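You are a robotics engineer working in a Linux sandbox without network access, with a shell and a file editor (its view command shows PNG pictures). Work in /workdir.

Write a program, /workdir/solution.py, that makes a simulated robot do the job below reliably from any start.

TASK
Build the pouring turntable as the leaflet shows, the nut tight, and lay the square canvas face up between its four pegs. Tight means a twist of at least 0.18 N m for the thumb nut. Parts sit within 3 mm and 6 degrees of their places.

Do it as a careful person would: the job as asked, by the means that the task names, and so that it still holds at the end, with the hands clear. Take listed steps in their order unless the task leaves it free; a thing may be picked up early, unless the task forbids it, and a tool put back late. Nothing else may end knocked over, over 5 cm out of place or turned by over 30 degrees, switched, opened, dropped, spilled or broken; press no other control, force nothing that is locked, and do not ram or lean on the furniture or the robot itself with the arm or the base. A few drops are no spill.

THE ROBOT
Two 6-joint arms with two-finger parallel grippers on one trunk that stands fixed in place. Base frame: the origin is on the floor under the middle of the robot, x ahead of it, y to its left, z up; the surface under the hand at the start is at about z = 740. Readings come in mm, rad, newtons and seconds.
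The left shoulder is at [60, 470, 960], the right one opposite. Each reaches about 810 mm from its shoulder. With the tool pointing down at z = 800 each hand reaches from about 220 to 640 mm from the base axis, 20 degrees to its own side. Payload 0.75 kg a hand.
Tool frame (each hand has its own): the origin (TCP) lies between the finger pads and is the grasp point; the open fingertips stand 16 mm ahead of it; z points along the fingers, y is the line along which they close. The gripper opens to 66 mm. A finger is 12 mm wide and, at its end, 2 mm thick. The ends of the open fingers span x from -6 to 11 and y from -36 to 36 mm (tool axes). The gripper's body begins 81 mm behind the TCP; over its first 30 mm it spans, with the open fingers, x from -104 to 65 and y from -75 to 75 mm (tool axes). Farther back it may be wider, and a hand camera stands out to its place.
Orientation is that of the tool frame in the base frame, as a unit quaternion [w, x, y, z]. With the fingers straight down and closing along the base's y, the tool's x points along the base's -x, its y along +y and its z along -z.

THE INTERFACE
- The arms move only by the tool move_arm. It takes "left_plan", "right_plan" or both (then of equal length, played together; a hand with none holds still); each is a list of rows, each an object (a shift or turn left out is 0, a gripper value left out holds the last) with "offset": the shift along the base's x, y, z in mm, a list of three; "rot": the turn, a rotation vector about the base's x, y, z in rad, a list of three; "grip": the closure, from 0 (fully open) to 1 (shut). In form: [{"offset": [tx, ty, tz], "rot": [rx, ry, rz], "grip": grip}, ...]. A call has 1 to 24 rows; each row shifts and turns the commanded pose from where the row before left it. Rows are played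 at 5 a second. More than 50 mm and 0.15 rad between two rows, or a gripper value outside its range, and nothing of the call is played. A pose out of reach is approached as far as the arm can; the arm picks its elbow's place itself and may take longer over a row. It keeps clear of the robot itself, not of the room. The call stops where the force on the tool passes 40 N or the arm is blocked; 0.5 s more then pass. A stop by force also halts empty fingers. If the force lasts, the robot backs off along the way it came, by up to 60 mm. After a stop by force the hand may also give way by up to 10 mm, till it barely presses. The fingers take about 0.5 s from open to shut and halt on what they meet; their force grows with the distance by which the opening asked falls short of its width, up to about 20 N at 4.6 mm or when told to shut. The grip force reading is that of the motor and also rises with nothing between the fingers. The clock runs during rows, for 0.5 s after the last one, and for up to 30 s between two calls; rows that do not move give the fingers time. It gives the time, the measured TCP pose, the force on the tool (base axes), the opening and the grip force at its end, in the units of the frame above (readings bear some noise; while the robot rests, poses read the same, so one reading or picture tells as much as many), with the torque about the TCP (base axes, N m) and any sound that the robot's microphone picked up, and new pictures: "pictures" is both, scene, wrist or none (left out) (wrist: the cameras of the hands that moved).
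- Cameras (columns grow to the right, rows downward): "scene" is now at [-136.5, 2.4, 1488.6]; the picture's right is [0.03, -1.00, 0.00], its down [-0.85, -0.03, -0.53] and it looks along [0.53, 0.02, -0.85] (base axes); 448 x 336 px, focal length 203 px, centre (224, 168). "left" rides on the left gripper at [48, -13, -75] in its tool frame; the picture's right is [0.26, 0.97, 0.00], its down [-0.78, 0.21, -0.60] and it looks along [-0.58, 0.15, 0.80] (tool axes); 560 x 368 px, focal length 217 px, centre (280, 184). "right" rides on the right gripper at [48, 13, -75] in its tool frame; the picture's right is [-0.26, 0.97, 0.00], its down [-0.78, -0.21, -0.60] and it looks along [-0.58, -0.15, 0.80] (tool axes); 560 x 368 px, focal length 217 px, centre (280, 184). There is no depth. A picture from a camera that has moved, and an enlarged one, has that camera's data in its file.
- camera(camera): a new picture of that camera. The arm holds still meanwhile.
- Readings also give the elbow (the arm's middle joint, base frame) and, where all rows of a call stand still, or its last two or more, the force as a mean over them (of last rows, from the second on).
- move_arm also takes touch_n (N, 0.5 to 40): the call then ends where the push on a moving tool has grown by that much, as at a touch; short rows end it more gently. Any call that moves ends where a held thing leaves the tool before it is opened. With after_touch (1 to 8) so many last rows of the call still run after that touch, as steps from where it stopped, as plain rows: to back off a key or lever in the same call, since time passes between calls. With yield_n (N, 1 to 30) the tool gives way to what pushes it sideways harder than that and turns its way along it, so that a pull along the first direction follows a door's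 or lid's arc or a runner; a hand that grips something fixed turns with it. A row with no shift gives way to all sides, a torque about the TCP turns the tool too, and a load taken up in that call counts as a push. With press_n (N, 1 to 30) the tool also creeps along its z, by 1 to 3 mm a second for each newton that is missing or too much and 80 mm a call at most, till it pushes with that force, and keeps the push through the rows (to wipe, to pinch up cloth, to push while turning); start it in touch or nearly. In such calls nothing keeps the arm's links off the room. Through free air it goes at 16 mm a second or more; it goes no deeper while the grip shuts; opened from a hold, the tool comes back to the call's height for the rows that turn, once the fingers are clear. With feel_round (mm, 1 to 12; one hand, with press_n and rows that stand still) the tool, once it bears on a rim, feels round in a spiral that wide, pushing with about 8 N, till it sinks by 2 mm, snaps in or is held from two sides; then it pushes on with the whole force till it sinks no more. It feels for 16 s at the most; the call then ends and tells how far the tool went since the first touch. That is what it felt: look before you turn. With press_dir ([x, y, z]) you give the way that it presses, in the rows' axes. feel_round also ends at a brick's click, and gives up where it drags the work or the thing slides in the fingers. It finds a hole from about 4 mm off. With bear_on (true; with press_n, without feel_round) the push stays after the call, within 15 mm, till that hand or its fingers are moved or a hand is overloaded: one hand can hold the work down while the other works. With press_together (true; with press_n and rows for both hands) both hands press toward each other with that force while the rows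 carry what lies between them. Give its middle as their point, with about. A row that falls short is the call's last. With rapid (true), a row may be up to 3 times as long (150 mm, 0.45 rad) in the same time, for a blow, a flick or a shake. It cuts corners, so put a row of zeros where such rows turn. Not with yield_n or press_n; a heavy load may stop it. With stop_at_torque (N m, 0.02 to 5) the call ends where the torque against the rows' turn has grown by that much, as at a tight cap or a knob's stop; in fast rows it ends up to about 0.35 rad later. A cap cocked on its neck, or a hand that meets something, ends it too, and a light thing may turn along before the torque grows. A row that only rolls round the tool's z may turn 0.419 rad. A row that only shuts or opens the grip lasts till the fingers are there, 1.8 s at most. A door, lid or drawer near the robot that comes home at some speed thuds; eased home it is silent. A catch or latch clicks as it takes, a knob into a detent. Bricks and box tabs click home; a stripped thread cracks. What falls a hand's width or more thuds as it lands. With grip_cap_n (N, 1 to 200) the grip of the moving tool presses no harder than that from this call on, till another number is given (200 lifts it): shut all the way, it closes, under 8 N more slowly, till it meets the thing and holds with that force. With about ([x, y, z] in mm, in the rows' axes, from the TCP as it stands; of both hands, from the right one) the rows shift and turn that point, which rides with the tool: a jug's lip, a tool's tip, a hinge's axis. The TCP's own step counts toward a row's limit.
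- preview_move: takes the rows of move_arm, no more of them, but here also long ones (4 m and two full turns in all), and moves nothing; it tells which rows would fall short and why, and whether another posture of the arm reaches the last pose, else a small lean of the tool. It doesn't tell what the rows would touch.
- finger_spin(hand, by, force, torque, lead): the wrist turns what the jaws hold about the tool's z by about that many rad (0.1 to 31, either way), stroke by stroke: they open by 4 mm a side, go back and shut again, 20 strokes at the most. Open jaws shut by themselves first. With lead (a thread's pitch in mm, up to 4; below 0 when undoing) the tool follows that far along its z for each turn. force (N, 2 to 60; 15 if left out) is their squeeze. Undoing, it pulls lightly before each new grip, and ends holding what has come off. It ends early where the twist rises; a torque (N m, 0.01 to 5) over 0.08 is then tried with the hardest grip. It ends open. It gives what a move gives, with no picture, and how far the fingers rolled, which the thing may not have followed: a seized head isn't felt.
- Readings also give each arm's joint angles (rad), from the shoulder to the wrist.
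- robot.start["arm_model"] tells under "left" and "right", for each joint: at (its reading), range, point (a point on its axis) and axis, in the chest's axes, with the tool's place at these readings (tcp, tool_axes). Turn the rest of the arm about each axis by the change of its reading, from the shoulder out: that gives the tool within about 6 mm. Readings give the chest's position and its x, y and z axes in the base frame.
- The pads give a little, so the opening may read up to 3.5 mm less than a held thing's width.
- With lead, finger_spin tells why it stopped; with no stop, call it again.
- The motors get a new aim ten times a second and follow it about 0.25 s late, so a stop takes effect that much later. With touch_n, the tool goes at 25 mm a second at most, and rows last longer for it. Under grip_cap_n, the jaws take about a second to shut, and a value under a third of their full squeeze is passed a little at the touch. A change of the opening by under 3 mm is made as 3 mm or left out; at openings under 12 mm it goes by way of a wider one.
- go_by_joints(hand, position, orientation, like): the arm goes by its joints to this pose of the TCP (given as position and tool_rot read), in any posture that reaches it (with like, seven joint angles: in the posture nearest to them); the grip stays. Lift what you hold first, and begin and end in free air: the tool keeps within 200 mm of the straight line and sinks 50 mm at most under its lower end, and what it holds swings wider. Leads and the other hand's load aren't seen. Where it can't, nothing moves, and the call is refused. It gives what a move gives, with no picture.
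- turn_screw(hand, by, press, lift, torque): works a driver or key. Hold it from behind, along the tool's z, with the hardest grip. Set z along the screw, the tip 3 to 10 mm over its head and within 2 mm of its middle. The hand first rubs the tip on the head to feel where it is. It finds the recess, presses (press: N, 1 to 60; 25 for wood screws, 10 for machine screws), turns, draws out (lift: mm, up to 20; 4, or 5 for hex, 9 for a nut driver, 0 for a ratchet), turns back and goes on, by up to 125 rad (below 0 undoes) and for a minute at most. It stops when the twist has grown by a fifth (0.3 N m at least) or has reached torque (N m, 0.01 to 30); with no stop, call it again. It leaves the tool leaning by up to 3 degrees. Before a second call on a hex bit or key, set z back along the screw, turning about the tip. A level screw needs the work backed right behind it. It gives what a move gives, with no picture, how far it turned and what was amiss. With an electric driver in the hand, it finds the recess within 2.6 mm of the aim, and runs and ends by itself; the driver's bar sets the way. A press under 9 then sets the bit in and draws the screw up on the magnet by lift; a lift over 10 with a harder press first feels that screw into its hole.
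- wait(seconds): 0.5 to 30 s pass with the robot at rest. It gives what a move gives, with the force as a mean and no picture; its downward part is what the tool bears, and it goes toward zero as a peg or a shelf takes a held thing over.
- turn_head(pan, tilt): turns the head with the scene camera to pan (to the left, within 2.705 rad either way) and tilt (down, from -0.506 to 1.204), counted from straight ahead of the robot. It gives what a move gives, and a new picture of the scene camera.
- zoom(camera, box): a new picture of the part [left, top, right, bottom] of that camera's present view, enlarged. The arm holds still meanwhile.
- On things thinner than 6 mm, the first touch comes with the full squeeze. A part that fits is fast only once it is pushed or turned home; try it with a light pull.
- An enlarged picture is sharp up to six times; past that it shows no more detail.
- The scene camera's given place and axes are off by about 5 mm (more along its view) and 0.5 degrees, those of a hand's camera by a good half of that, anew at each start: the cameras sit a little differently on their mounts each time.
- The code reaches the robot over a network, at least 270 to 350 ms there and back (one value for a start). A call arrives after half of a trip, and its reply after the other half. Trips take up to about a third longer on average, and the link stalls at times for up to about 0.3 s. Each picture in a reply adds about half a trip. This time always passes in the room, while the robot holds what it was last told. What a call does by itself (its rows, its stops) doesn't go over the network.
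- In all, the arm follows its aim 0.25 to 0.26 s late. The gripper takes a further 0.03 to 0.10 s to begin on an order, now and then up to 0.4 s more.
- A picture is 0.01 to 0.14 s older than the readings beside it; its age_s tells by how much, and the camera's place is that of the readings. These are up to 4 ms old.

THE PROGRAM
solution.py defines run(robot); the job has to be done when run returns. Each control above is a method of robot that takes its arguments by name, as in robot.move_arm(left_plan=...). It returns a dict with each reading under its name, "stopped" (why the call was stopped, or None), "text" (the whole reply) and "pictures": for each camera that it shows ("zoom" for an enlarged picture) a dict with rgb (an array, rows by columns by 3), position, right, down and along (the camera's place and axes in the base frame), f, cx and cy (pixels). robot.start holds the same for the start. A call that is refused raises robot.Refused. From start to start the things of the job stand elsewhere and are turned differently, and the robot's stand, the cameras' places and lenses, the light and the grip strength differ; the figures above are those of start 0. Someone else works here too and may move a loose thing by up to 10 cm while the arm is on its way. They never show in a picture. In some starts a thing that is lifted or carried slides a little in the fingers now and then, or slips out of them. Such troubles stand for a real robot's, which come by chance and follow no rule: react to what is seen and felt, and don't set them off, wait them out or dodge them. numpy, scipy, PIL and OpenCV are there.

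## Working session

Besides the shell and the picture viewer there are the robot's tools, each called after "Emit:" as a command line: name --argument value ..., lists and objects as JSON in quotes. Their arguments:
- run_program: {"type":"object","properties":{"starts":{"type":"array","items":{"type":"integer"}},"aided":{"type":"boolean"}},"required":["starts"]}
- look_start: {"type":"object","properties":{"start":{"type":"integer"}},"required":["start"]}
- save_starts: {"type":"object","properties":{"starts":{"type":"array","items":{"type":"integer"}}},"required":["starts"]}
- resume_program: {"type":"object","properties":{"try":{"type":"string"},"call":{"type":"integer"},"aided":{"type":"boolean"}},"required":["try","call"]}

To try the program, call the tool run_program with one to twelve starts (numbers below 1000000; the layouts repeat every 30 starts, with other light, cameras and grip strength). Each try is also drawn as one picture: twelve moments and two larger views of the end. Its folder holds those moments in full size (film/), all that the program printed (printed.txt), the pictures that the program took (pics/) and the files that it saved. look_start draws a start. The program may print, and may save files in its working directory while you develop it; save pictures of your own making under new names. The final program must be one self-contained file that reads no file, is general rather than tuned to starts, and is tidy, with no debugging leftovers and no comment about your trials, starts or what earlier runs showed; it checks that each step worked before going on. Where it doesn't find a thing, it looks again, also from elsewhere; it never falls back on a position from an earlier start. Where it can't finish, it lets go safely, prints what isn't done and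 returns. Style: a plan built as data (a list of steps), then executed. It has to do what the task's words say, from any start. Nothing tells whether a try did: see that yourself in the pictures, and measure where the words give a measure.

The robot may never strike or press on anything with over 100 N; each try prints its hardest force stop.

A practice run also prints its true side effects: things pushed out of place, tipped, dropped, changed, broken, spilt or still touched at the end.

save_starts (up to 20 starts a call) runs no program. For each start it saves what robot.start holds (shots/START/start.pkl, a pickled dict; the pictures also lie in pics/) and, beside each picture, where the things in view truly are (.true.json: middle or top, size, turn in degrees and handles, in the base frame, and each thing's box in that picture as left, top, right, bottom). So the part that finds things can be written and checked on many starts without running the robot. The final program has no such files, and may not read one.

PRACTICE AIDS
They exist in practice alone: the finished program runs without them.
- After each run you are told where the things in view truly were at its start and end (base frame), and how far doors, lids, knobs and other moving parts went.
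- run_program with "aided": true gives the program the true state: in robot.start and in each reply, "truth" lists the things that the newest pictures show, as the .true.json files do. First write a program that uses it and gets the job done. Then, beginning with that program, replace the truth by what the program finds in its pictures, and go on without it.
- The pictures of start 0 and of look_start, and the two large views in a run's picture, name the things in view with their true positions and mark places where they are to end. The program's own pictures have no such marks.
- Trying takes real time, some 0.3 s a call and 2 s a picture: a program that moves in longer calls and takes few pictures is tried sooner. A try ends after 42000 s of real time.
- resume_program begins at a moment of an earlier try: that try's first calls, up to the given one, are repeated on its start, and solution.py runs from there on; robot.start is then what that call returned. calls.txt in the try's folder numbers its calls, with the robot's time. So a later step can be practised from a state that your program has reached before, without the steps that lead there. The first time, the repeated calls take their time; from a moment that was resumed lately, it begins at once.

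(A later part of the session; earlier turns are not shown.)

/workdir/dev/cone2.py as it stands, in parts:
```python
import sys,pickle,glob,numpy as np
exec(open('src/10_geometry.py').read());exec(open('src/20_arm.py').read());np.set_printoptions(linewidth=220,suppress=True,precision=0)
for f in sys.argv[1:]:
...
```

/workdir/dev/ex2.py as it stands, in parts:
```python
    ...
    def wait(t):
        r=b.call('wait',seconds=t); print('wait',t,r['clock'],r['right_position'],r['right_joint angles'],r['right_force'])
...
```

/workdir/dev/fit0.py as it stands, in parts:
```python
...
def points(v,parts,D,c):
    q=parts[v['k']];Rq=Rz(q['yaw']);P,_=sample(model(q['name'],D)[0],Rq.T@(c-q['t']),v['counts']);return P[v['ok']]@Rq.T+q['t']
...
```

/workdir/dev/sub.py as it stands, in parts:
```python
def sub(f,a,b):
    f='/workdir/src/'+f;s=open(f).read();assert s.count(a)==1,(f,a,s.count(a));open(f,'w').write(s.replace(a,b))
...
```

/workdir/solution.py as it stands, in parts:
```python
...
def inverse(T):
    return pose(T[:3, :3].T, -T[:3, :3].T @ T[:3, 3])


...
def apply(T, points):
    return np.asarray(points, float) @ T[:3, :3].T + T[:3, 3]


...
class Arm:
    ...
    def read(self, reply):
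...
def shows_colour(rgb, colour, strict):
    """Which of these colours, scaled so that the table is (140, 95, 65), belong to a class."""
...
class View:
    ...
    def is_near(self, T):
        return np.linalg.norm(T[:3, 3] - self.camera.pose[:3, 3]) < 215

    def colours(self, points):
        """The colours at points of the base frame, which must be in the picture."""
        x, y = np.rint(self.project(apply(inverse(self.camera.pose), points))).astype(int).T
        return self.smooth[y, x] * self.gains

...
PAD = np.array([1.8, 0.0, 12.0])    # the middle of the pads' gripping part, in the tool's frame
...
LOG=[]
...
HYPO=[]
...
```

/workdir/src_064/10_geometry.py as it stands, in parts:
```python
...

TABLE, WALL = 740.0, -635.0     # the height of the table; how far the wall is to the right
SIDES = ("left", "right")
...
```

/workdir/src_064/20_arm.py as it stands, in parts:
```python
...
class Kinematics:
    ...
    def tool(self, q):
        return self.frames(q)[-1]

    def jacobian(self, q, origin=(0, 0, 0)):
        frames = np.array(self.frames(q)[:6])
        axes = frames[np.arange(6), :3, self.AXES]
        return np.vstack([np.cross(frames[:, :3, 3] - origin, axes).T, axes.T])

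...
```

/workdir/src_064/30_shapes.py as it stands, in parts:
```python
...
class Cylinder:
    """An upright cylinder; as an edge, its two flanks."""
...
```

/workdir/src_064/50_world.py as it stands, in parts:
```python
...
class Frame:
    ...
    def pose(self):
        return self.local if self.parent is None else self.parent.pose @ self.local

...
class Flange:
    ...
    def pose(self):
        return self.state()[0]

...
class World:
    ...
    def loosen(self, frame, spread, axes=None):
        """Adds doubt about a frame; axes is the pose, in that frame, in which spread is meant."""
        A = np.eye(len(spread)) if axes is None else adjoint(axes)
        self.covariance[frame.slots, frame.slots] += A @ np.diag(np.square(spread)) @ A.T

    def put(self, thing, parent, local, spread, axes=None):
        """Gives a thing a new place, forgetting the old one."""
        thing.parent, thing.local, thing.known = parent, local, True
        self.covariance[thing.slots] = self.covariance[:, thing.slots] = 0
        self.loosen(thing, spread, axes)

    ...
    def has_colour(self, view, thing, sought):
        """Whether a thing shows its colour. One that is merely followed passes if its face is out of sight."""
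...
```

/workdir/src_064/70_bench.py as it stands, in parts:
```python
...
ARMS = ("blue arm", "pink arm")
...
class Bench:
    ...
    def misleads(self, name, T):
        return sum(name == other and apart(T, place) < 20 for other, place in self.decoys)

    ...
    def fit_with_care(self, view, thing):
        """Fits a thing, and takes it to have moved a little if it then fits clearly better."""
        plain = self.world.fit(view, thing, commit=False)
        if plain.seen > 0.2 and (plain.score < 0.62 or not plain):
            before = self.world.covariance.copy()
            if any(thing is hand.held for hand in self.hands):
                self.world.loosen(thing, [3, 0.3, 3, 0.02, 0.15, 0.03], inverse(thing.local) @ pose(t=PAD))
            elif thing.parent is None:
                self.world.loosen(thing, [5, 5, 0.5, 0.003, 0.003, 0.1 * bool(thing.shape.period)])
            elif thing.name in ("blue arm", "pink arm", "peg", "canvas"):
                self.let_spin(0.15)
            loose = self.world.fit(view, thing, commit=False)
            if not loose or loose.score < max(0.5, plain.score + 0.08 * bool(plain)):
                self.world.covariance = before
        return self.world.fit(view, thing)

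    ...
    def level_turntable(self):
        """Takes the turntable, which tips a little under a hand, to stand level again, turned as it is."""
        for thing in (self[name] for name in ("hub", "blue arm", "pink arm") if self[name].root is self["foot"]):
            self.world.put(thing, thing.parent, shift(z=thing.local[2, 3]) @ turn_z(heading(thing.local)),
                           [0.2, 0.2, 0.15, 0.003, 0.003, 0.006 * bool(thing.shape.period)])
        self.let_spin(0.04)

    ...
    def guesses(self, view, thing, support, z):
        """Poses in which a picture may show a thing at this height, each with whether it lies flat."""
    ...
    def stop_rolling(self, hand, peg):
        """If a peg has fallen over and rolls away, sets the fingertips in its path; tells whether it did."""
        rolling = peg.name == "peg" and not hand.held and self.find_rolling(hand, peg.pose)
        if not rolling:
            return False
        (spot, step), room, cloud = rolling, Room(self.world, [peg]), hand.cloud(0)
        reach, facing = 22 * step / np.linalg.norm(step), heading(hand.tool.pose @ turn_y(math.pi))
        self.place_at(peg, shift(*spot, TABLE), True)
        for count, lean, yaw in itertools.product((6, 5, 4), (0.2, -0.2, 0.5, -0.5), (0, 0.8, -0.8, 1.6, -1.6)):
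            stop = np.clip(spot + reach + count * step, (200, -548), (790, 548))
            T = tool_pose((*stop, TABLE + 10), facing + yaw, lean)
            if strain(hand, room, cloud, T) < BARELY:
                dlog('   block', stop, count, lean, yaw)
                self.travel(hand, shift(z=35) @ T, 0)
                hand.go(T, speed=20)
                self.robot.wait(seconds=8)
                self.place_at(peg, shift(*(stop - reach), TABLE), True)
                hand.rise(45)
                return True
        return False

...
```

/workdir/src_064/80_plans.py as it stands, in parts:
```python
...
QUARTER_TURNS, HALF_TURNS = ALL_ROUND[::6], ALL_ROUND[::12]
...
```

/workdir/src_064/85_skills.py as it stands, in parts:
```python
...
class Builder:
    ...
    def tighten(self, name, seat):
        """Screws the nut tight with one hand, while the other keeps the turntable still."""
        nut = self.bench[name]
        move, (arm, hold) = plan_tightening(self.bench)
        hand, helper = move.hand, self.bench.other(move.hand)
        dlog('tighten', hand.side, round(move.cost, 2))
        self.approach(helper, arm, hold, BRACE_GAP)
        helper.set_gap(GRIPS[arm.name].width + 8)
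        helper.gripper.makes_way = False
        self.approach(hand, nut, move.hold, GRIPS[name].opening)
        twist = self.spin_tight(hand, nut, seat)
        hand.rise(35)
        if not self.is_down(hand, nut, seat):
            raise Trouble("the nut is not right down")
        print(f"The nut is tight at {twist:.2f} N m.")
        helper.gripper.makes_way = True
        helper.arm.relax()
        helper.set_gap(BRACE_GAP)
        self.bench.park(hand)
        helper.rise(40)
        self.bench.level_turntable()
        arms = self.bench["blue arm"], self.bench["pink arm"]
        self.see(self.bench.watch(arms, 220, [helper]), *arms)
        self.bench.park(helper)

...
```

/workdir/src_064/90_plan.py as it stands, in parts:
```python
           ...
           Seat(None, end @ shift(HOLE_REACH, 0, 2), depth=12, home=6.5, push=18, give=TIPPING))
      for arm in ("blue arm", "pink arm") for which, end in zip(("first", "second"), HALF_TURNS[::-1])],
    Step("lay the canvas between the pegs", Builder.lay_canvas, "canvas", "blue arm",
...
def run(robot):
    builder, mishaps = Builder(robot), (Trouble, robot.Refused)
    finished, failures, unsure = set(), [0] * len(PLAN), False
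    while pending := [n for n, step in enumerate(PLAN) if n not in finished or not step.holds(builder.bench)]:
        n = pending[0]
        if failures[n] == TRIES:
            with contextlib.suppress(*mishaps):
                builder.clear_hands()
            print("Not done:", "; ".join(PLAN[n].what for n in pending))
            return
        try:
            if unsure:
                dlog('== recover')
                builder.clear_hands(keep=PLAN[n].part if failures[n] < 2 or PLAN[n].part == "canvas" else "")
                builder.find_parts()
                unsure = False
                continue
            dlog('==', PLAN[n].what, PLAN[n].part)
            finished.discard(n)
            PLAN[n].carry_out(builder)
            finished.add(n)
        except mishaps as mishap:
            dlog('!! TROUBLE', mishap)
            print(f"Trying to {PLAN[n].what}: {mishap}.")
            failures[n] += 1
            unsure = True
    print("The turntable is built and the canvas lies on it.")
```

```bash
cd /workdir && cat src/80_plans.py; cat dev/rec.py
```

```text
# ---------------------------------------------------------------- choosing grasps and places

@dataclass
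class Grip:
    """How a kind of thing is held from above."""
    width: float
    tips: float             # how far the fingertips stay above its underside
    along: tuple = (0,)     # how far the pads may be from its middle

    @property
    def opening(self):
        return self.width + 15


GRIPS = {"bearing": Grip(35, 2), "hub": Grip(48, 9), "blue arm": Grip(30, 1.5, (0, -27, 27)),
         "pink arm": Grip(30, 1.5, (-30, 30)), "washer": Grip(24, 0.5), "nut": Grip(27, 1),
         "peg": Grip(28, 14), "canvas": Grip(17, 0)}
UPRIGHT, LEANS = (0,), (0, 0.15, -0.15, 0.3, -0.3, 0.45, -0.45, 0.6, -0.6)
ALL_ROUND = [turn_z(a) for a in np.arange(24) * math.pi / 12]
QUARTER_TURNS, HALF_TURNS = ALL_ROUND[::6], ALL_ROUND[::12]
BRACE_GAP, CANVAS_LIFT = 54.0, 55.0
BARELY = 10.0       # the strain of a pose that will only just do, and is not planned for


@dataclass
class Seat:
    """Where a thing goes, with heights over that place."""
    base: Thing | None
    place: np.ndarray
    depth: float = 0.0      # where it begins to go in
    home: float = 2.0       # from where it would slide home by itself
    drop: float = 0.5       # where it is let go
    turns: list = field(default_factory=lambda: ALL_ROUND)
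    push: float = 0.0       # the force that a tight fit takes
    give: np.ndarray = field(default_factory=pose)      # how the seat gives way under that push

    @property
    def pose(self):
        return self.place if self.base is None else self.base.pose @ self.place

    def miss(self, thing):
        return apply(inverse(self.pose), thing.pose[:3, 3])

    def twist(self, thing):
        """How far a thing is turned from the nearest of the turns in which it belongs here."""
        return abs(wrap(heading(inverse(self.pose) @ thing.pose), 2 * math.pi / len(self.turns)))


@dataclass
class Move:
    """A way to take a thing to its seat."""
    cost: float
    hand: Hand
    thing: Thing
    hold: np.ndarray        # the tool in the thing's frame


def holds(thing, leans, deeper=0.0):
    """The tool's poses on a thing, but for turns about its axis, each with what its lean costs."""
    grip = GRIPS[thing.name]
    for along, lean in itertools.product(grip.along, leans):
        height = grip.tips - deeper + 4 * math.cos(lean) + 5 * abs(math.sin(lean))
        yield 2 * abs(lean) + 0.15 * (abs(along) - abs(grip.along[0])), tool_pose((along, 0, height), 0, lean)


def lean_of(hold):
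    return math.pi - tilt(hold)


def turns_on(thing, source):
    """The turns about a thing's axis with which the fingers can shut on it at the pose source."""
    if thing.shape.period:
        return HALF_TURNS
    if math.sin(tilt(source)) > 0.4:
        return [turn_z(math.atan2(source[2, 1], source[2, 0])) @ turn for turn in HALF_TURNS]
    return ALL_ROUND


def strain(hand, room, cloud, T, heights=(1.5, 40), since=None):
    """How hard it is for a hand to work between two heights over this pose; infinite if it cannot.

    since is the posture that it comes from with a load, if that matters.
    """
    low, high = (hand.joints_for(shift(z=z) @ T) for z in heights)
    if low is None or high is None:
        return math.inf
    margin = min(hand.kinematics.margin(low), hand.kinematics.margin(high))
    spare = room.clearance(hand, low, cloud)
    if spare < -2:
        return math.inf
    swing = 0 if since is None else abs(low[3] - since[3])
    return (4 * max(0, 0.45 - margin) + 0.3 * max(0, 4 - spare) + 0.05 * abs(low[5]) + 1.5 * max(0, swing - 2)
            + 2 * min(hand.mishaps_near(T), 2) + BARELY * (spare < 0.5 or margin < 0.08))


def easiest(hand, room, cloud, base, turns, hold, *how):
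    """The turn of a hold about a base that strains a hand least, after that strain."""
    return min(((strain(hand, room, cloud, base @ turn @ hold, *how), turn) for turn in turns), key=lambda o: o[0])


def plan_put(hand, thing, hold, seat, since=None):
    """The turn in which a thing that is held thus goes into a seat most easily, after its strain."""
    return easiest(hand, Room(hand.world, [thing]), hand.cloud(GRIPS[thing.name].opening), seat.pose, seat.turns, hold,
                   (seat.drop + 3, seat.depth + 30), since)


def turns_beside(thing, hold):
    """The turns with which the fingers can shut on a thing that the other hand has by this hold."""
    if thing.shape.period:
        return HALF_TURNS
    return [turn_z(math.atan2(hold[1, 1], hold[0, 1]) + aside) @ turn for turn in HALF_TURNS for aside in (0, 0.2, -0.2)]


def plan_move(bench, thing, source, seat, leans=LEANS, turns=None, limit=BARELY):
    """The easiest way to take a thing from the pose source to a seat; None if there is none."""
    room = Room(bench.world, [] if np.allclose(source, thing.pose) else [thing])
    best = Move(limit, None, None, None)
    for hand in bench.free_hands():
        cloud = hand.cloud(GRIPS[thing.name].opening)
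        for cost, hold in holds(thing, leans, 3.5 * bench.is_on_rib(source)):
            if cost < best.cost:
                taking, turn = easiest(hand, room, cloud, source, turns or turns_on(thing, source), hold)
                taking += 30 * max(0, lean_of(source @ turn @ hold) - 0.62)
                if cost + taking < best.cost:
                    cost += taking + plan_put(hand, thing, hold, seat)[0]
                    if cost < best.cost:
                        best = Move(cost, hand, thing, turn @ hold)
    return best if best.hand else None


def plan_meeting(bench, giver, thing, hold, seat, leans):
    """Where a hand holds a tipped part upright for the other one to take: the cost and the part's pose."""
    room, cloud = Room(bench.world, [thing]), giver.cloud(GRIPS[thing.name].opening)
    places = [shift(x, y, z) @ turn for x in (330, 420) for y in (-90, 0, 90) for z in (910, 960, 1010, 1060)
              for turn in ALL_ROUND[::2]]
    costs = [strain(giver, room, cloud, T @ hold, (-25, 25)) + (T[2, 3] - 910) / 100
             + max(0, (T @ hold)[1, 2] * giver.sign) * 5 for T in places]
    as_it_is, least, meeting = (giver.arm.q, giver.gripper.makes_way, giver.gripper.shape), 2 * BARELY, None
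    try:
        giver.gripper.makes_way, giver.gripper.shape = False, gripper_shape(GRIPS[thing.name].width - 2)
        for n in np.argsort(costs)[:12]:
            if costs[n] < BARELY <= least:
                giver.arm.q = giver.joints_for(places[n] @ hold)
                if move := plan_move(bench, thing, places[n], seat, leans, turns_beside(thing, hold), least - costs[n]):
                    least, meeting = costs[n] + move.cost, places[n]
    finally:
        giver.arm.q, giver.gripper.makes_way, giver.gripper.shape = as_it_is
    return least, meeting


def righting_moves(bench, thing, source):
    """The ways to grip a part that lies tipped at the pose source so that its top stays free, the easiest first."""
    room, moves = Room(bench.world, [] if np.allclose(source, thing.pose) else [thing]), []
    for hand, slant, side in itertools.product(bench.hands, (0, 0.3, -0.3, 0.6, -0.6), (1, -1)):
        lean = tilt(source) + slant
        hold = tool_pose((22 * side * bool(thing.shape.period), 0, thing.shape.middle - (lean > 2.4)), 0, side * lean)
        cost, turn = easiest(hand, room, hand.cloud(GRIPS[thing.name].opening), source, turns_on(thing, source), hold)
        if 1.4 < lean < 2.9 and cost < BARELY and lean_of(source @ turn @ hold) < 0.7:
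            moves.append(Move(cost + abs(slant) + 2 * abs(lean - 1.8), hand, thing, turn @ hold))
    return sorted(moves, key=lambda move: move.cost)


def plan_righting(bench, thing, seat, leans):
    """The way to lift a part that lies tipped, so that it can be passed to the other hand; None if there is none."""
    least, best = 2 * BARELY, None
    for move in righting_moves(bench, thing, thing.pose):
        if least >= BARELY:
            cost, _ = plan_meeting(bench, move.hand, thing, move.hold, seat, leans)
            least, best = (cost, move) if cost < least - 1 else (least, best)
    return best


def edge_hold(aside, yaw, roll, pitch=0.0, lift=0.0):
    """The tool on the canvas, with a finger on each face, pointing in from one side."""
    return shift(68, aside, 8.5 + lift) @ turn_z(yaw) @ turn_y(-math.pi / 2 - pitch) @ turn_z(roll)


def plan_canvas_move(bench, seat):
    """The way to take the canvas to its seat, and the tool's pose on it before the fingers shut.

    The hand points downward at first, since its body would otherwise meet the table.
    """
    canvas, room = bench["canvas"], Room(bench.world)
    best, best_start = Move(math.inf, None, None, None), None
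    for hand, aside, share, roll in itertools.product(bench.hands, (-58, -48, -38, 38, 48, 58), (1, 0.5, 0),
                                                      (-math.pi / 2, math.pi / 2)):
        yaw, cloud = share * math.atan2(aside, 68), hand.cloud(hand.OPEN)
        hold = edge_hold(aside, yaw, roll)
        if plan_put(hand, canvas, hold, seat)[0] >= best.cost:
            continue
        for turn in QUARTER_TURNS:
            lifted = hand.joints_for(shift(z=CANVAS_LIFT) @ canvas.pose @ turn @ hold)
            if lifted is None:
                continue
            putting = 0.6 * (1 - share) + abs(aside) / 100 + plan_put(hand, canvas, hold, seat, lifted)[0]
            for pitch in (0.05, 0.3, 0.4, 0.5) if putting < best.cost else ():
                start = turn @ edge_hold(aside, yaw, roll, pitch, min(45 * pitch, 20 - 20 * pitch))
                poses = (canvas.pose @ start, backed_off(canvas.pose @ start))
                cost = putting + 2 * pitch + sum(strain(hand, room, cloud, T, (0, 40)) for T in poses)
                if cost < best.cost:
                    best, best_start = Move(cost, hand, canvas, turn @ hold), start
    if best_start is None:
        raise Trouble("the canvas cannot be brought to its place")
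    return best, best_start


def plan_brace(bench, hand):
    """How a hand keeps the turntable from turning, clear of the other hand: the cost, the cross arm and the hold on it."""
    room, cloud, plans = Room(bench.world), hand.cloud(BRACE_GAP), [(math.inf, None, None)]
    over_foot = inverse(bench["foot"].pose)
    for name, turn, lean, yaw in itertools.product(("blue arm", "pink arm"), HALF_TURNS, (0.7, 0.8, 0.9, 1.0, 1.15),
                                                   (0, 0.25, -0.25)):
        hold = turn @ tool_pose((88, 0, 6), yaw, lean)
        T = bench[name].pose @ hold
        spare = min(solid.distance(apply(over_foot @ T, cloud[0])).min() for solid in SHAPES["spinning hand"].solids)
        if spare > 8:
            plans.append((strain(hand, room, cloud, T) + abs(yaw) + 0.05 * max(0, 30 - spare), bench[name], hold))
    return min(plans, key=lambda plan: plan[0])


def plan_tightening(bench):
    """Shares out the work on the nut: the move of the hand that turns it, and the brace of the other."""
    nut, plans = bench["nut"], []
    (_, hold), = holds(nut, UPRIGHT)
    for hand in bench.hands:
        turning, turn = easiest(hand, Room(bench.world), hand.cloud(GRIPS["nut"].opening), nut.pose, ALL_ROUND, hold)
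        bracing, *brace = plan_brace(bench, bench.other(hand))
        plans.append((Move(turning + bracing, hand, nut, turn @ hold), brace))
    move, brace = min(plans, key=lambda plan: plan[0].cost)
    if math.isinf(move.cost):
        raise Trouble("the turntable cannot be held still")
    return move, brace


def plan_view(bench, hands, things, distance):
    """The hand, and its pose, whose camera sees these things best from that far."""
    middle = np.mean([apply(thing.pose, (0, 0, thing.shape.height)) for thing in things], 0)
    room, plans = Room(bench.world), []
    for hand, turn, lean in itertools.product(hands, ALL_ROUND[::2], (0, 0.3, -0.3, 0.6, -0.6)):
        T = turn @ turn_y(math.pi + lean) @ hand.camera.local
        T = pose(T[:3, :3], middle - distance * T[:3, :3] @ (0, -0.4, 0.92)) @ inverse(hand.camera.local)
        cost = strain(hand, room, hand.cloud(hand.OPEN), T, (-12, 12))
        if cost < BARELY:
            true_joints, hand.arm.q = hand.arm.q, hand.joints_for(T)
            seen = np.mean([bench.world.outline(hand.camera.wide, thing)[2] for thing in things])
            hand.arm.q = true_joints
            plans.append((cost + 0.5 * abs(lean) - 3 * seen, hand, T))
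    if not plans:
        raise Trouble(f"the {things[0].name} cannot be looked at")
    return min(plans, key=lambda plan: plan[0])[1:]


def free_seats(bench, thing, near):
    """Places on the bare table for a thing, the roomiest and nearest first."""
    room, turn = Room(bench.world, [thing]), turn_z(math.pi / 2 * bool(thing.shape.period))
    places = [shift(x, y, TABLE) @ turn for x in range(260, 540, 30) for y in range(-420, 421, 30)]
    spares = [min(room.distances(footprint(thing, T)).min(), apart(T, bench["foot"].pose) - 110) for T in places]
    ranked = sorted((apart(T, near) - 5 * min(spare, 45), n) for n, (T, spare) in enumerate(zip(places, spares))
                    if spare > 15)
    return [Seat(None, places[n], drop=4 if thing.name == "washer" else 0.5, home=5 if thing.name == "washer" else 2,
                 turns=HALF_TURNS if thing.shape.period else ALL_ROUND) for _, n in ranked]


def awkwardness(bench, place):
    """How hard it would be to build on a foot that stands at this place."""
    left, right = (hand.reach_to(place) for hand in bench.hands)
    return 6 * max(0, right - 560) + 3 * max(0, left - 620) + 20 * max(0, min(left, right) - 565)


def plan_shove(bench):
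    """How to slide the foot by its hub to a better place: the hand, its hold and the way; None to leave it."""
    foot, hub = bench["foot"], bench["hub"]
    room = Room(bench.world, [thing for thing in bench.stock if thing.root is foot])
    start, options = foot.pose[:3, 3], []
    pegs = [peg.pose for peg in bench.all("peg") if peg.parent is None]
    crowding = lambda place: 3 * max(0, 150 - min([apart(place, peg) for peg in pegs] + [150]))
    as_it_is = awkwardness(bench, start) + crowding(start) + 10 * max(0, 283 - start[0])
    for x, y in itertools.product(range(290, 500, 10), range(-140, 121, 10)):
        way = np.array([x - start[0], y - start[1], 0])
        cost = 130 + 0.4 * np.linalg.norm(way) + awkwardness(bench, (x, y)) + crowding((x, y))
        if cost < as_it_is:
            spare = room.distances(np.linspace(start, start + way, 12) + (0, 0, 8), 130.0) - 70
            cost += 3 * max(0, 30 - spare[-1]) + 6 * max(0, min(15, spare[0]) - spare.min())
            if spare.min() > min(6, spare[0] - 1) and cost < as_it_is:
                options.append((cost, way))
    for _, way in sorted(options, key=lambda option: option[0]):
        plans = []
        for hand, (cost, hold), side in itertools.product(bench.hands, holds(hub, LEANS), (-1, 1)):
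            T = pose(t=hub.pose[:3, 3]) @ turn_z(math.atan2(way[1], way[0]) + side * math.pi / 2) @ hold
            cloud = hand.cloud(GRIPS["hub"].opening)
            cost += sum(strain(hand, room, cloud, pose(t=share * way) @ T) for share in (0, 0.5, 1))
            plans.append((cost, hand, inverse(hub.pose) @ T))
        cost, hand, hold = min(plans, key=lambda plan: plan[0])
        if cost < 6:
            return hand, hold, way
    return None


def plan_drag(bench, arm, seat):
    """How to draw a cross arm to a free place by a fingertip in its middle hole: hand, hold and way, or None."""
    room, corner = Room(bench.world, [arm]), np.array([-2.5, 0, 16])
    hole = apply(arm.pose, (0, 0, 7))
    hole[2] += 7 * (not shows_notch(arm.name, arm.pose))
    can_be_taken = lambda T: plan_move(bench, arm, T, seat) if tilt(T) < 1 else righting_moves(bench, arm, T)
    spare = lambda way: min(room.distances(footprint(arm, pose(t=share * way) @ arm.pose)).min() for share in (0.5, 1))
    ends = (262, 272, 282, 295) if hole[0] < 262 else [x for x in hole[0] + (0, 30, -30, 60, -60, -90) if 262 <= x < 520]
    ways = [np.array([x - hole[0], y, 0]) for x in ends for y in (0, -25, 25, -50, 50, -75, 75, -100, -130)]
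    best, plan = math.inf, None
    for way in (way for way in ways if way.any() and spare(way) > 2):
        pulling = np.linalg.norm(way) / 20 - 0.3 * min(spare(way), 22)
        short = way * (1 - 6 / np.linalg.norm(way))
        if pulling < best and not can_be_taken(pose(t=short) @ arm.pose):
            pulling += BARELY
        for hand, lean, yaw in itertools.product(bench.hands, (0.4, 0.5, 0.6, 0.3), (0, 0.3, -0.3, 0.6, -0.6, 1.2, -1.2)):
            cost = pulling + abs(yaw) + max(lean - 0.4, 10 * (0.4 - lean))
            if cost < best:
                T = pose(t=hole) @ turn_z(yaw) @ shift(1.2, 0, -2.5) @ turn_y(math.pi + lean) @ pose(t=-corner)
                cost += sum(strain(hand, room, hand.cloud(0), pose(t=share * way) @ T) for share in (0, 0.5, 1))
                if cost < best:
                    best, plan = cost, (hand, inverse(arm.pose) @ T, way)
    return plan



# ---- development recorder
import pickle as _pickle, time as _time
np.set_printoptions(linewidth=200,suppress=True,precision=2)
LOG=[]
def dlog(*a): LOG.append(' '.join(str(x) for x in a))
NAMES={'spindle foot':'foot','square blank canvas':'canvas','blue cross arm':'blue arm','pink cross arm':'pink arm','peg block':'peg block','washer board':'washer board','turntable hub':'hub','thrust bearing':'bearing','canvas peg':'peg','steel washer':'washer','thumb nut':'nut','canvas stand block':'stand'}
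class Rec:
    def __init__(s,robot):
        s._r=robot; s.start=robot.start; s.Refused=robot.Refused; s.log=[('start',{},robot.start)]; s.truth=[]; s.pics=0
        global REC; REC=s
    def __getattr__(s,name):
        def f(**kw):
            r=getattr(s._r,name)(**kw)
            if r.get('pictures'): s.truth=r.get('truth') or []; s.pics+=1
            s.log.append((name,kw,{k:(v if k!='pictures' else {c:{a:b for a,b in p.items() if a!='rgb'} for c,p in v.items()}) for k,v in r.items()}))
            if r.get('stopped'): dlog(f'#{len(s.log)-1} STOPPED',r['stopped'])
            return r
        return f
    def save(s):
        _pickle.dump(s.log,open('log.pkl','wb'));open('log.txt','w').write('\n'.join(LOG)+'\n')
def _err(th):
    tr=REC.truth
    if isinstance(tr,dict): tr=tr.get('things',[])
    c=apply(th.pose,[0,0,th.shape.height/2])
    d=[c-np.array(t['centre']) for t in tr if NAMES.get(t['name'])==th.name]
    if not d: return ''
    return '(%.1f,%.1f,%.1f)'%tuple(min(d,key=np.linalg.norm))
_study=Bench.study
def study(self,view,wanted=()):
    m=_study(self,view,wanted)
    dlog(f'#{len(REC.log)-1} pic{REC.pics} {view.camera.name}:',', '.join(f"{'*' if t in wanted else ''}{t.name}{'' if x else '!'} {x.score:.2f}/{x.surprise:.1f}{_err(t) if t in wanted or t.name=='foot' else ''}" for t,x in m.items() if t in wanted or (x.seen and (not x or x.surprise>3 or t.name=='foot'))))
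    if OVERLAY: overlay(self.world,view,f'ov{REC.pics:03d}.jpg')
    return m
Bench.study=study
_discover=Bench.discover
def discover(self,views,thing):
    _discover(self,views,thing)
    dlog('  discover',thing.name,thing.pose[:3,3].round() if thing.known else None,_err(thing) if thing.known else '')
Bench.discover=discover
OVERLAY=True
def overlay(w,view,file):
    im=view.rgb.astype(np.uint8).copy()
    for t in w.things:
        if not t.known or not t.shape.edges: continue
        P,T,seen=w.outline(view,t)
        if len(P)<2: continue
        u,n,_,_=w.linearise(view,inverse(view.camera.pose)@t.pose,P,T);d,ww=view.nearest_edges(u,n,1.2)
        for a,b in zip(u,ww): cv2.circle(im,(int(round(a[0])),int(round(a[1]))),0,(0,255,0) if b>.25 else (255,0,0),-1)
    cv2.imwrite(file,im[...,::-1],[cv2.IMWRITE_JPEG_QUALITY,95,cv2.IMWRITE_JPEG_SAMPLING_FACTOR,cv2.IMWRITE_JPEG_SAMPLING_FACTOR_444])
def tr(*names):
    t=REC.truth
    if isinstance(t,dict): t=t.get('things',[])
    return ' '.join(f"{NAMES.get(x['name'])}:{[round(c) for c in x['centre']]} y{x['yaw']:.0f} t{x.get('tilt',0)}" for x in t if NAMES.get(x['name']) in names)
HYPO=[]
_discover2=Bench.discover
def discover2(self,views,thing):
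    HYPO.clear();_discover2(self,views,thing)
    if thing.shape.rests:
        groups={}
        for n,m,g,l,z,T in HYPO:
            if T is not None:
                k=(round(z-TABLE),0 if l else round(tilt(T)/0.75))
                if m>groups.get(k,(0,))[0]: groups[k]=(m,g,T)
        LOG[-1]+=' '+' '.join(f'{k}:{m:.2f}{"" if g else "!"}' for k,(m,g,T) in groups.items())
Bench.discover=discover2
```

```bash
cd /workdir && python3 - <<'E'
exec(open('/workdir/dev/sub.py').read())
sub('70_bench.py','''elif thing.name in ("blue arm", "pink arm", "peg", "canvas"):''','''elif thing.name in (*ARMS, "peg", "canvas"):''')
sub('70_bench.py','''for name in ("hub", "blue arm", "pink arm") if''','''for name in ("hub", *ARMS) if''')
sub('70_bench.py','''                self.robot.wait(seconds=8)
''','''                self.robot.wait(seconds=8)      # till the peg has come to rest against them
''')
sub('80_plans.py','''itertools.product(("blue arm", "pink arm"), HALF_TURNS, (0.7, 0.8, 0.9, 1.0, 1.15),
                                                   (0, 0.25, -0.25)):''','''itertools.product(ARMS, HALF_TURNS, (0.7, 0.8, 0.9, 1.0, 1.15), (0, 0.25, -0.25)):''')
sub('85_skills.py','''arms = self.bench["blue arm"], self.bench["pink arm"]''','''arms = [self.bench[name] for name in ARMS]''')
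sub('90_plan.py','''for arm in ("blue arm", "pink arm") for which''','''for arm in ARMS for which''')
sub('90_plan.py','''(Trouble, robot.Refused)
''','''(Trouble, robot.Refused, np.linalg.LinAlgError)
''')
sub('10_geometry.py','''TABLE, WALL = 740.0, -635.0     # the height of the table; how far the wall is to the right''','''TABLE = 740.0       # the height of the table
WALL = -635.0       # the hands keep to the left of this''')
E
cat > dev/final.py <<'E'
"""Writes solution.py without the development lines."""
import glob,re
text=''.join(open(f).read() for f in sorted(glob.glob('/workdir/src/*.py')))
lines=[l for l in text.split('\n') if not re.match(r'\s*(dlog\(|LOG\[-1\]|HYPO\.)',l)]
text='\n'.join(lines)
text=re.sub(r'\n+(# -{60,} )',r'\n\n\n\1',text).rstrip('\n')+'\n'
open('/workdir/solution.py','w').write(text)
E
python3 dev/final.py; python3 -m pyflakes solution.py; python3 -c "import solution"; wc solution.py; grep -nE "dlog|LOG|HYPO|_err|\btr\(|truth|open\(" solution.py; awk 'length>125{print FILENAME": "FNR": "length}' solution.py; python3 -m pycodestyle --max-line-length=130 solution.py 2>&1 | head
```

```text
  2593  15417 127657 solution.py
solution.py: 407: 128
solution.py: 869: 131
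solution.py: 1411: 129
solution.py: 1988: 126
python3.13: No module named pycodestyle
python3.13: No module named pyflakes
```

```bash
cd /workdir && cat > dev/lint.py <<'E'
import ast,builtins,re
src=open('/workdir/solution.py').read();t=ast.parse(src)
loads={n.id for n in ast.walk(t) if isinstance(n,ast.Name) and isinstance(n.ctx,ast.Load)}
attrs={n.attr for n in ast.walk(t) if isinstance(n,ast.Attribute) and isinstance(n.ctx,ast.Load)}
stores={n.id for n in ast.walk(t) if isinstance(n,ast.Name) and isinstance(n.ctx,ast.Store)}|{n.name for n in ast.walk(t) if isinstance(n,(ast.FunctionDef,ast.ClassDef,ast.ExceptHandler))}|{a.arg for a in ast.walk(t) if isinstance(a,ast.arg)}|{(a.asname or a.name) for n in ast.walk(t) if isinstance(n,(ast.Import,ast.ImportFrom)) for a in n.names}
print('undefined',loads-stores-set(dir(builtins)))
print('unused',{s for s in stores if s and s not in loads|attrs and not s.startswith('_')})
print('unused attrs',{n.attr for n in ast.walk(t) if isinstance(n,ast.Attribute) and isinstance(n.ctx,ast.Store)}-attrs)
for f in ast.walk(t):
    if isinstance(f,ast.FunctionDef):
        l={n.id for n in ast.walk(f) if isinstance(n,ast.Name) and isinstance(n.ctx,ast.Load)}
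        s={n.id for n in ast.walk(f) if isinstance(n,ast.Name) and isinstance(n.ctx,ast.Store)}|{a.arg for a in f.args.args}
        u={x for x in s-l if x not in('_','self')}
        if u: print(f.name,f.lineno,u)
for i,l in enumerate(src.split('\n'),1):
    if len(l)>122: print(i,len(l),l.strip())
E
python3 dev/lint.py
```

```text
undefined set()
unused {'run'}
unused attrs set()
sample 274 {'eye'}
sample 288 {'eye'}
note 1017 {'given'}
216 123 return self.GIVE * (np.asarray(force) / 1000 @ self.kinematics.jacobian(q, apply(self.kinematics.tool(q), at))[:3])
407 128 "stud": Shape([Cylinder(4, 28, 50), Circle(3, 51)], [Cylinder(4, 28, 50), Cylinder(3, 50, 51)], face=(5, 5, 51), height=51),
869 131 match.good = match.score > 0.33 and match.surprise < 6 and (any_colour or self.has_colour(view, thing, search is not None))
888 123 return not sought if seen.sum() < 6 else shows_colour(view.colours(points[seen]), shape.colour, False).mean() > 0.4
1394 125 searches = {True: [wide, wide, 0, 0, 0, 0.04 * keyed], False: [2.5, 2.5, 2.5, 0.1, 0.1 - 0.06 * keyed, 0.04 * keyed]}
1411 129 merit -= (0.04 if keyed else 0.12) * (not level) + 0.2 * (not view.is_near(T)) * self.misleads(thing.name, T)
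1814 123 """How a hand keeps the turntable from turning, clear of the other hand: the cost, the cross arm and the hold on it."""
1954 123 self.world.loosen(holder.held, [0.3, 0, 0.3, 0.003, 0.01, 0.003], inverse(holder.held.local) @ pose(t=PAD))
1988 126 self.world.put(thing, seat.base, guesses[0], [3, 3, 5, 0.03 + 0.05 * keyed, 0.03 + 0.03 * keyed, 0.1 * keyed], middle)
```

```bash
cd /workdir && python3 - <<'E'
exec(open('/workdir/dev/sub.py').read())
sub('20_arm.py','''        return self.GIVE * (np.asarray(force) / 1000 @ self.kinematics.jacobian(q, apply(self.kinematics.tool(q), at))[:3])
''','''        J = self.kinematics.jacobian(q, apply(self.kinematics.tool(q), at))
        return self.GIVE * (np.asarray(force) / 1000 @ J[:3])
''')
sub('30_shapes.py','''Cylinder(3, 50, 51)], face=(5, 5, 51), height=51),''','''Cylinder(3, 50, 51)],
                  face=(5, 5, 51), height=51),''')
sub('50_world.py','''        match.good = match.score > 0.33 and match.surprise < 6 and (any_colour or self.has_colour(view, thing, search is not None))
''','''        match.good = (match.score > 0.33 and match.surprise < 6
                      and (any_colour or self.has_colour(view, thing, search is not None)))
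''')
sub('50_world.py','''        return not sought if seen.sum() < 6 else shows_colour(view.colours(points[seen]), shape.colour, False).mean() > 0.4
''','''        if seen.sum() < 6:
            return not sought
        return shows_colour(view.colours(points[seen]), shape.colour, False).mean() > 0.4
''')
sub('70_bench.py','''0.04 * keyed], False: [2.5''','''0.04 * keyed],
                    False: [2.5''')
sub('70_bench.py','''                    merit -= (0.04 if keyed else 0.12) * (not level) + 0.2 * (not view.is_near(T)) * self.misleads(thing.name, T)
''','''                    merit -= (0.04 if keyed else 0.12) * (not level)
                    merit -= 0.2 * (not view.is_near(T)) * self.misleads(thing.name, T)
''')
sub('80_plans.py','''"""How a hand keeps the turntable from turning, clear of the other hand: the cost, the cross arm and the hold on it."""''','''"""How a hand keeps the turntable still, clear of the other hand: the cost, the cross arm and the hold on it."""''')
sub('85_skills.py','''                self.world.loosen(holder.held, [0.3, 0, 0.3, 0.003, 0.01, 0.003], inverse(holder.held.local) @ pose(t=PAD))
''','''                pads = inverse(holder.held.local) @ pose(t=PAD)
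                self.world.loosen(holder.held, [0.3, 0, 0.3, 0.003, 0.01, 0.003], pads)
''')
sub('85_skills.py','''        self.world.put(thing, seat.base, guesses[0], [3, 3, 5, 0.03 + 0.05 * keyed, 0.03 + 0.03 * keyed, 0.1 * keyed], middle)
''','''        doubt = [3, 3, 5, 0.03 + 0.05 * keyed, 0.03 + 0.03 * keyed, 0.1 * keyed]
        self.world.put(thing, seat.base, guesses[0], doubt, middle)
''')
E
python3 dev/final.py; python3 dev/lint.py; tail -42 solution.py; cp solution.py final_065.py; md5sum solution.py
```

```text
undefined set()
unused {'run'}
unused attrs set()
sample 275 {'eye'}
sample 289 {'eye'}
note 1022 {'given'}
    Step("slide the foot within reach of both hands", Builder.slide_foot),
    Step("put the blue arm on the stud", Builder.mount, "blue arm", "hub",
         Seat(None, shift(z=28) @ turn_z(0.45), depth=23, home=14, turns=QUARTER_TURNS)),
    Step("put the pink arm across it", Builder.mount, "pink arm", "blue arm",
         Seat(None, turn_z(math.pi / 2), depth=16, home=4, turns=HALF_TURNS)),
    Step("put the washer on the stud", Builder.mount, "washer", "hub",
         Seat(None, shift(z=42), depth=9, home=11, drop=6)),
    Step("set the thumb nut on the stud", Builder.set_on_stud, "nut", "hub", Seat(None, shift(z=44), depth=7)),
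    Step("screw the thumb nut tight", Builder.tighten, "nut", "hub", Seat(None, shift(z=44), depth=7)),
    *[Step(f"put a peg into the {which} hole of the {arm}", Builder.mount, "peg", arm,
           Seat(None, end @ shift(HOLE_REACH, 0, 2), depth=12, home=6.5, push=18, give=TIPPING))
      for arm in ARMS for which, end in zip(("first", "second"), HALF_TURNS[::-1])],
    Step("lay the canvas between the pegs", Builder.lay_canvas, "canvas", "blue arm",
         Seat(None, shift(z=26), depth=14, turns=QUARTER_TURNS)),
]
TRIES = 6       # for each step


def run(robot):
    builder, mishaps = Builder(robot), (Trouble, robot.Refused, np.linalg.LinAlgError)
    finished, failures, unsure = set(), [0] * len(PLAN), False
    while pending := [n for n, step in enumerate(PLAN) if n not in finished or not step.holds(builder.bench)]:
        n = pending[0]
        if failures[n] == TRIES:
            with contextlib.suppress(*mishaps):
                builder.clear_hands()
            print("Not done:", "; ".join(PLAN[n].what for n in pending))
            return
        try:
            if unsure:
                builder.clear_hands(keep=PLAN[n].part if failures[n] < 2 or PLAN[n].part == "canvas" else "")
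                builder.find_parts()
                unsure = False
                continue
            finished.discard(n)
            PLAN[n].carry_out(builder)
            finished.add(n)
        except mishaps as mishap:
            print(f"Trying to {PLAN[n].what}: {mishap}.")
            failures[n] += 1
            unsure = True
    print("The turntable is built and the canvas lies on it.")
6a11adb81c97ec825922e45de8222856  solution.py
```

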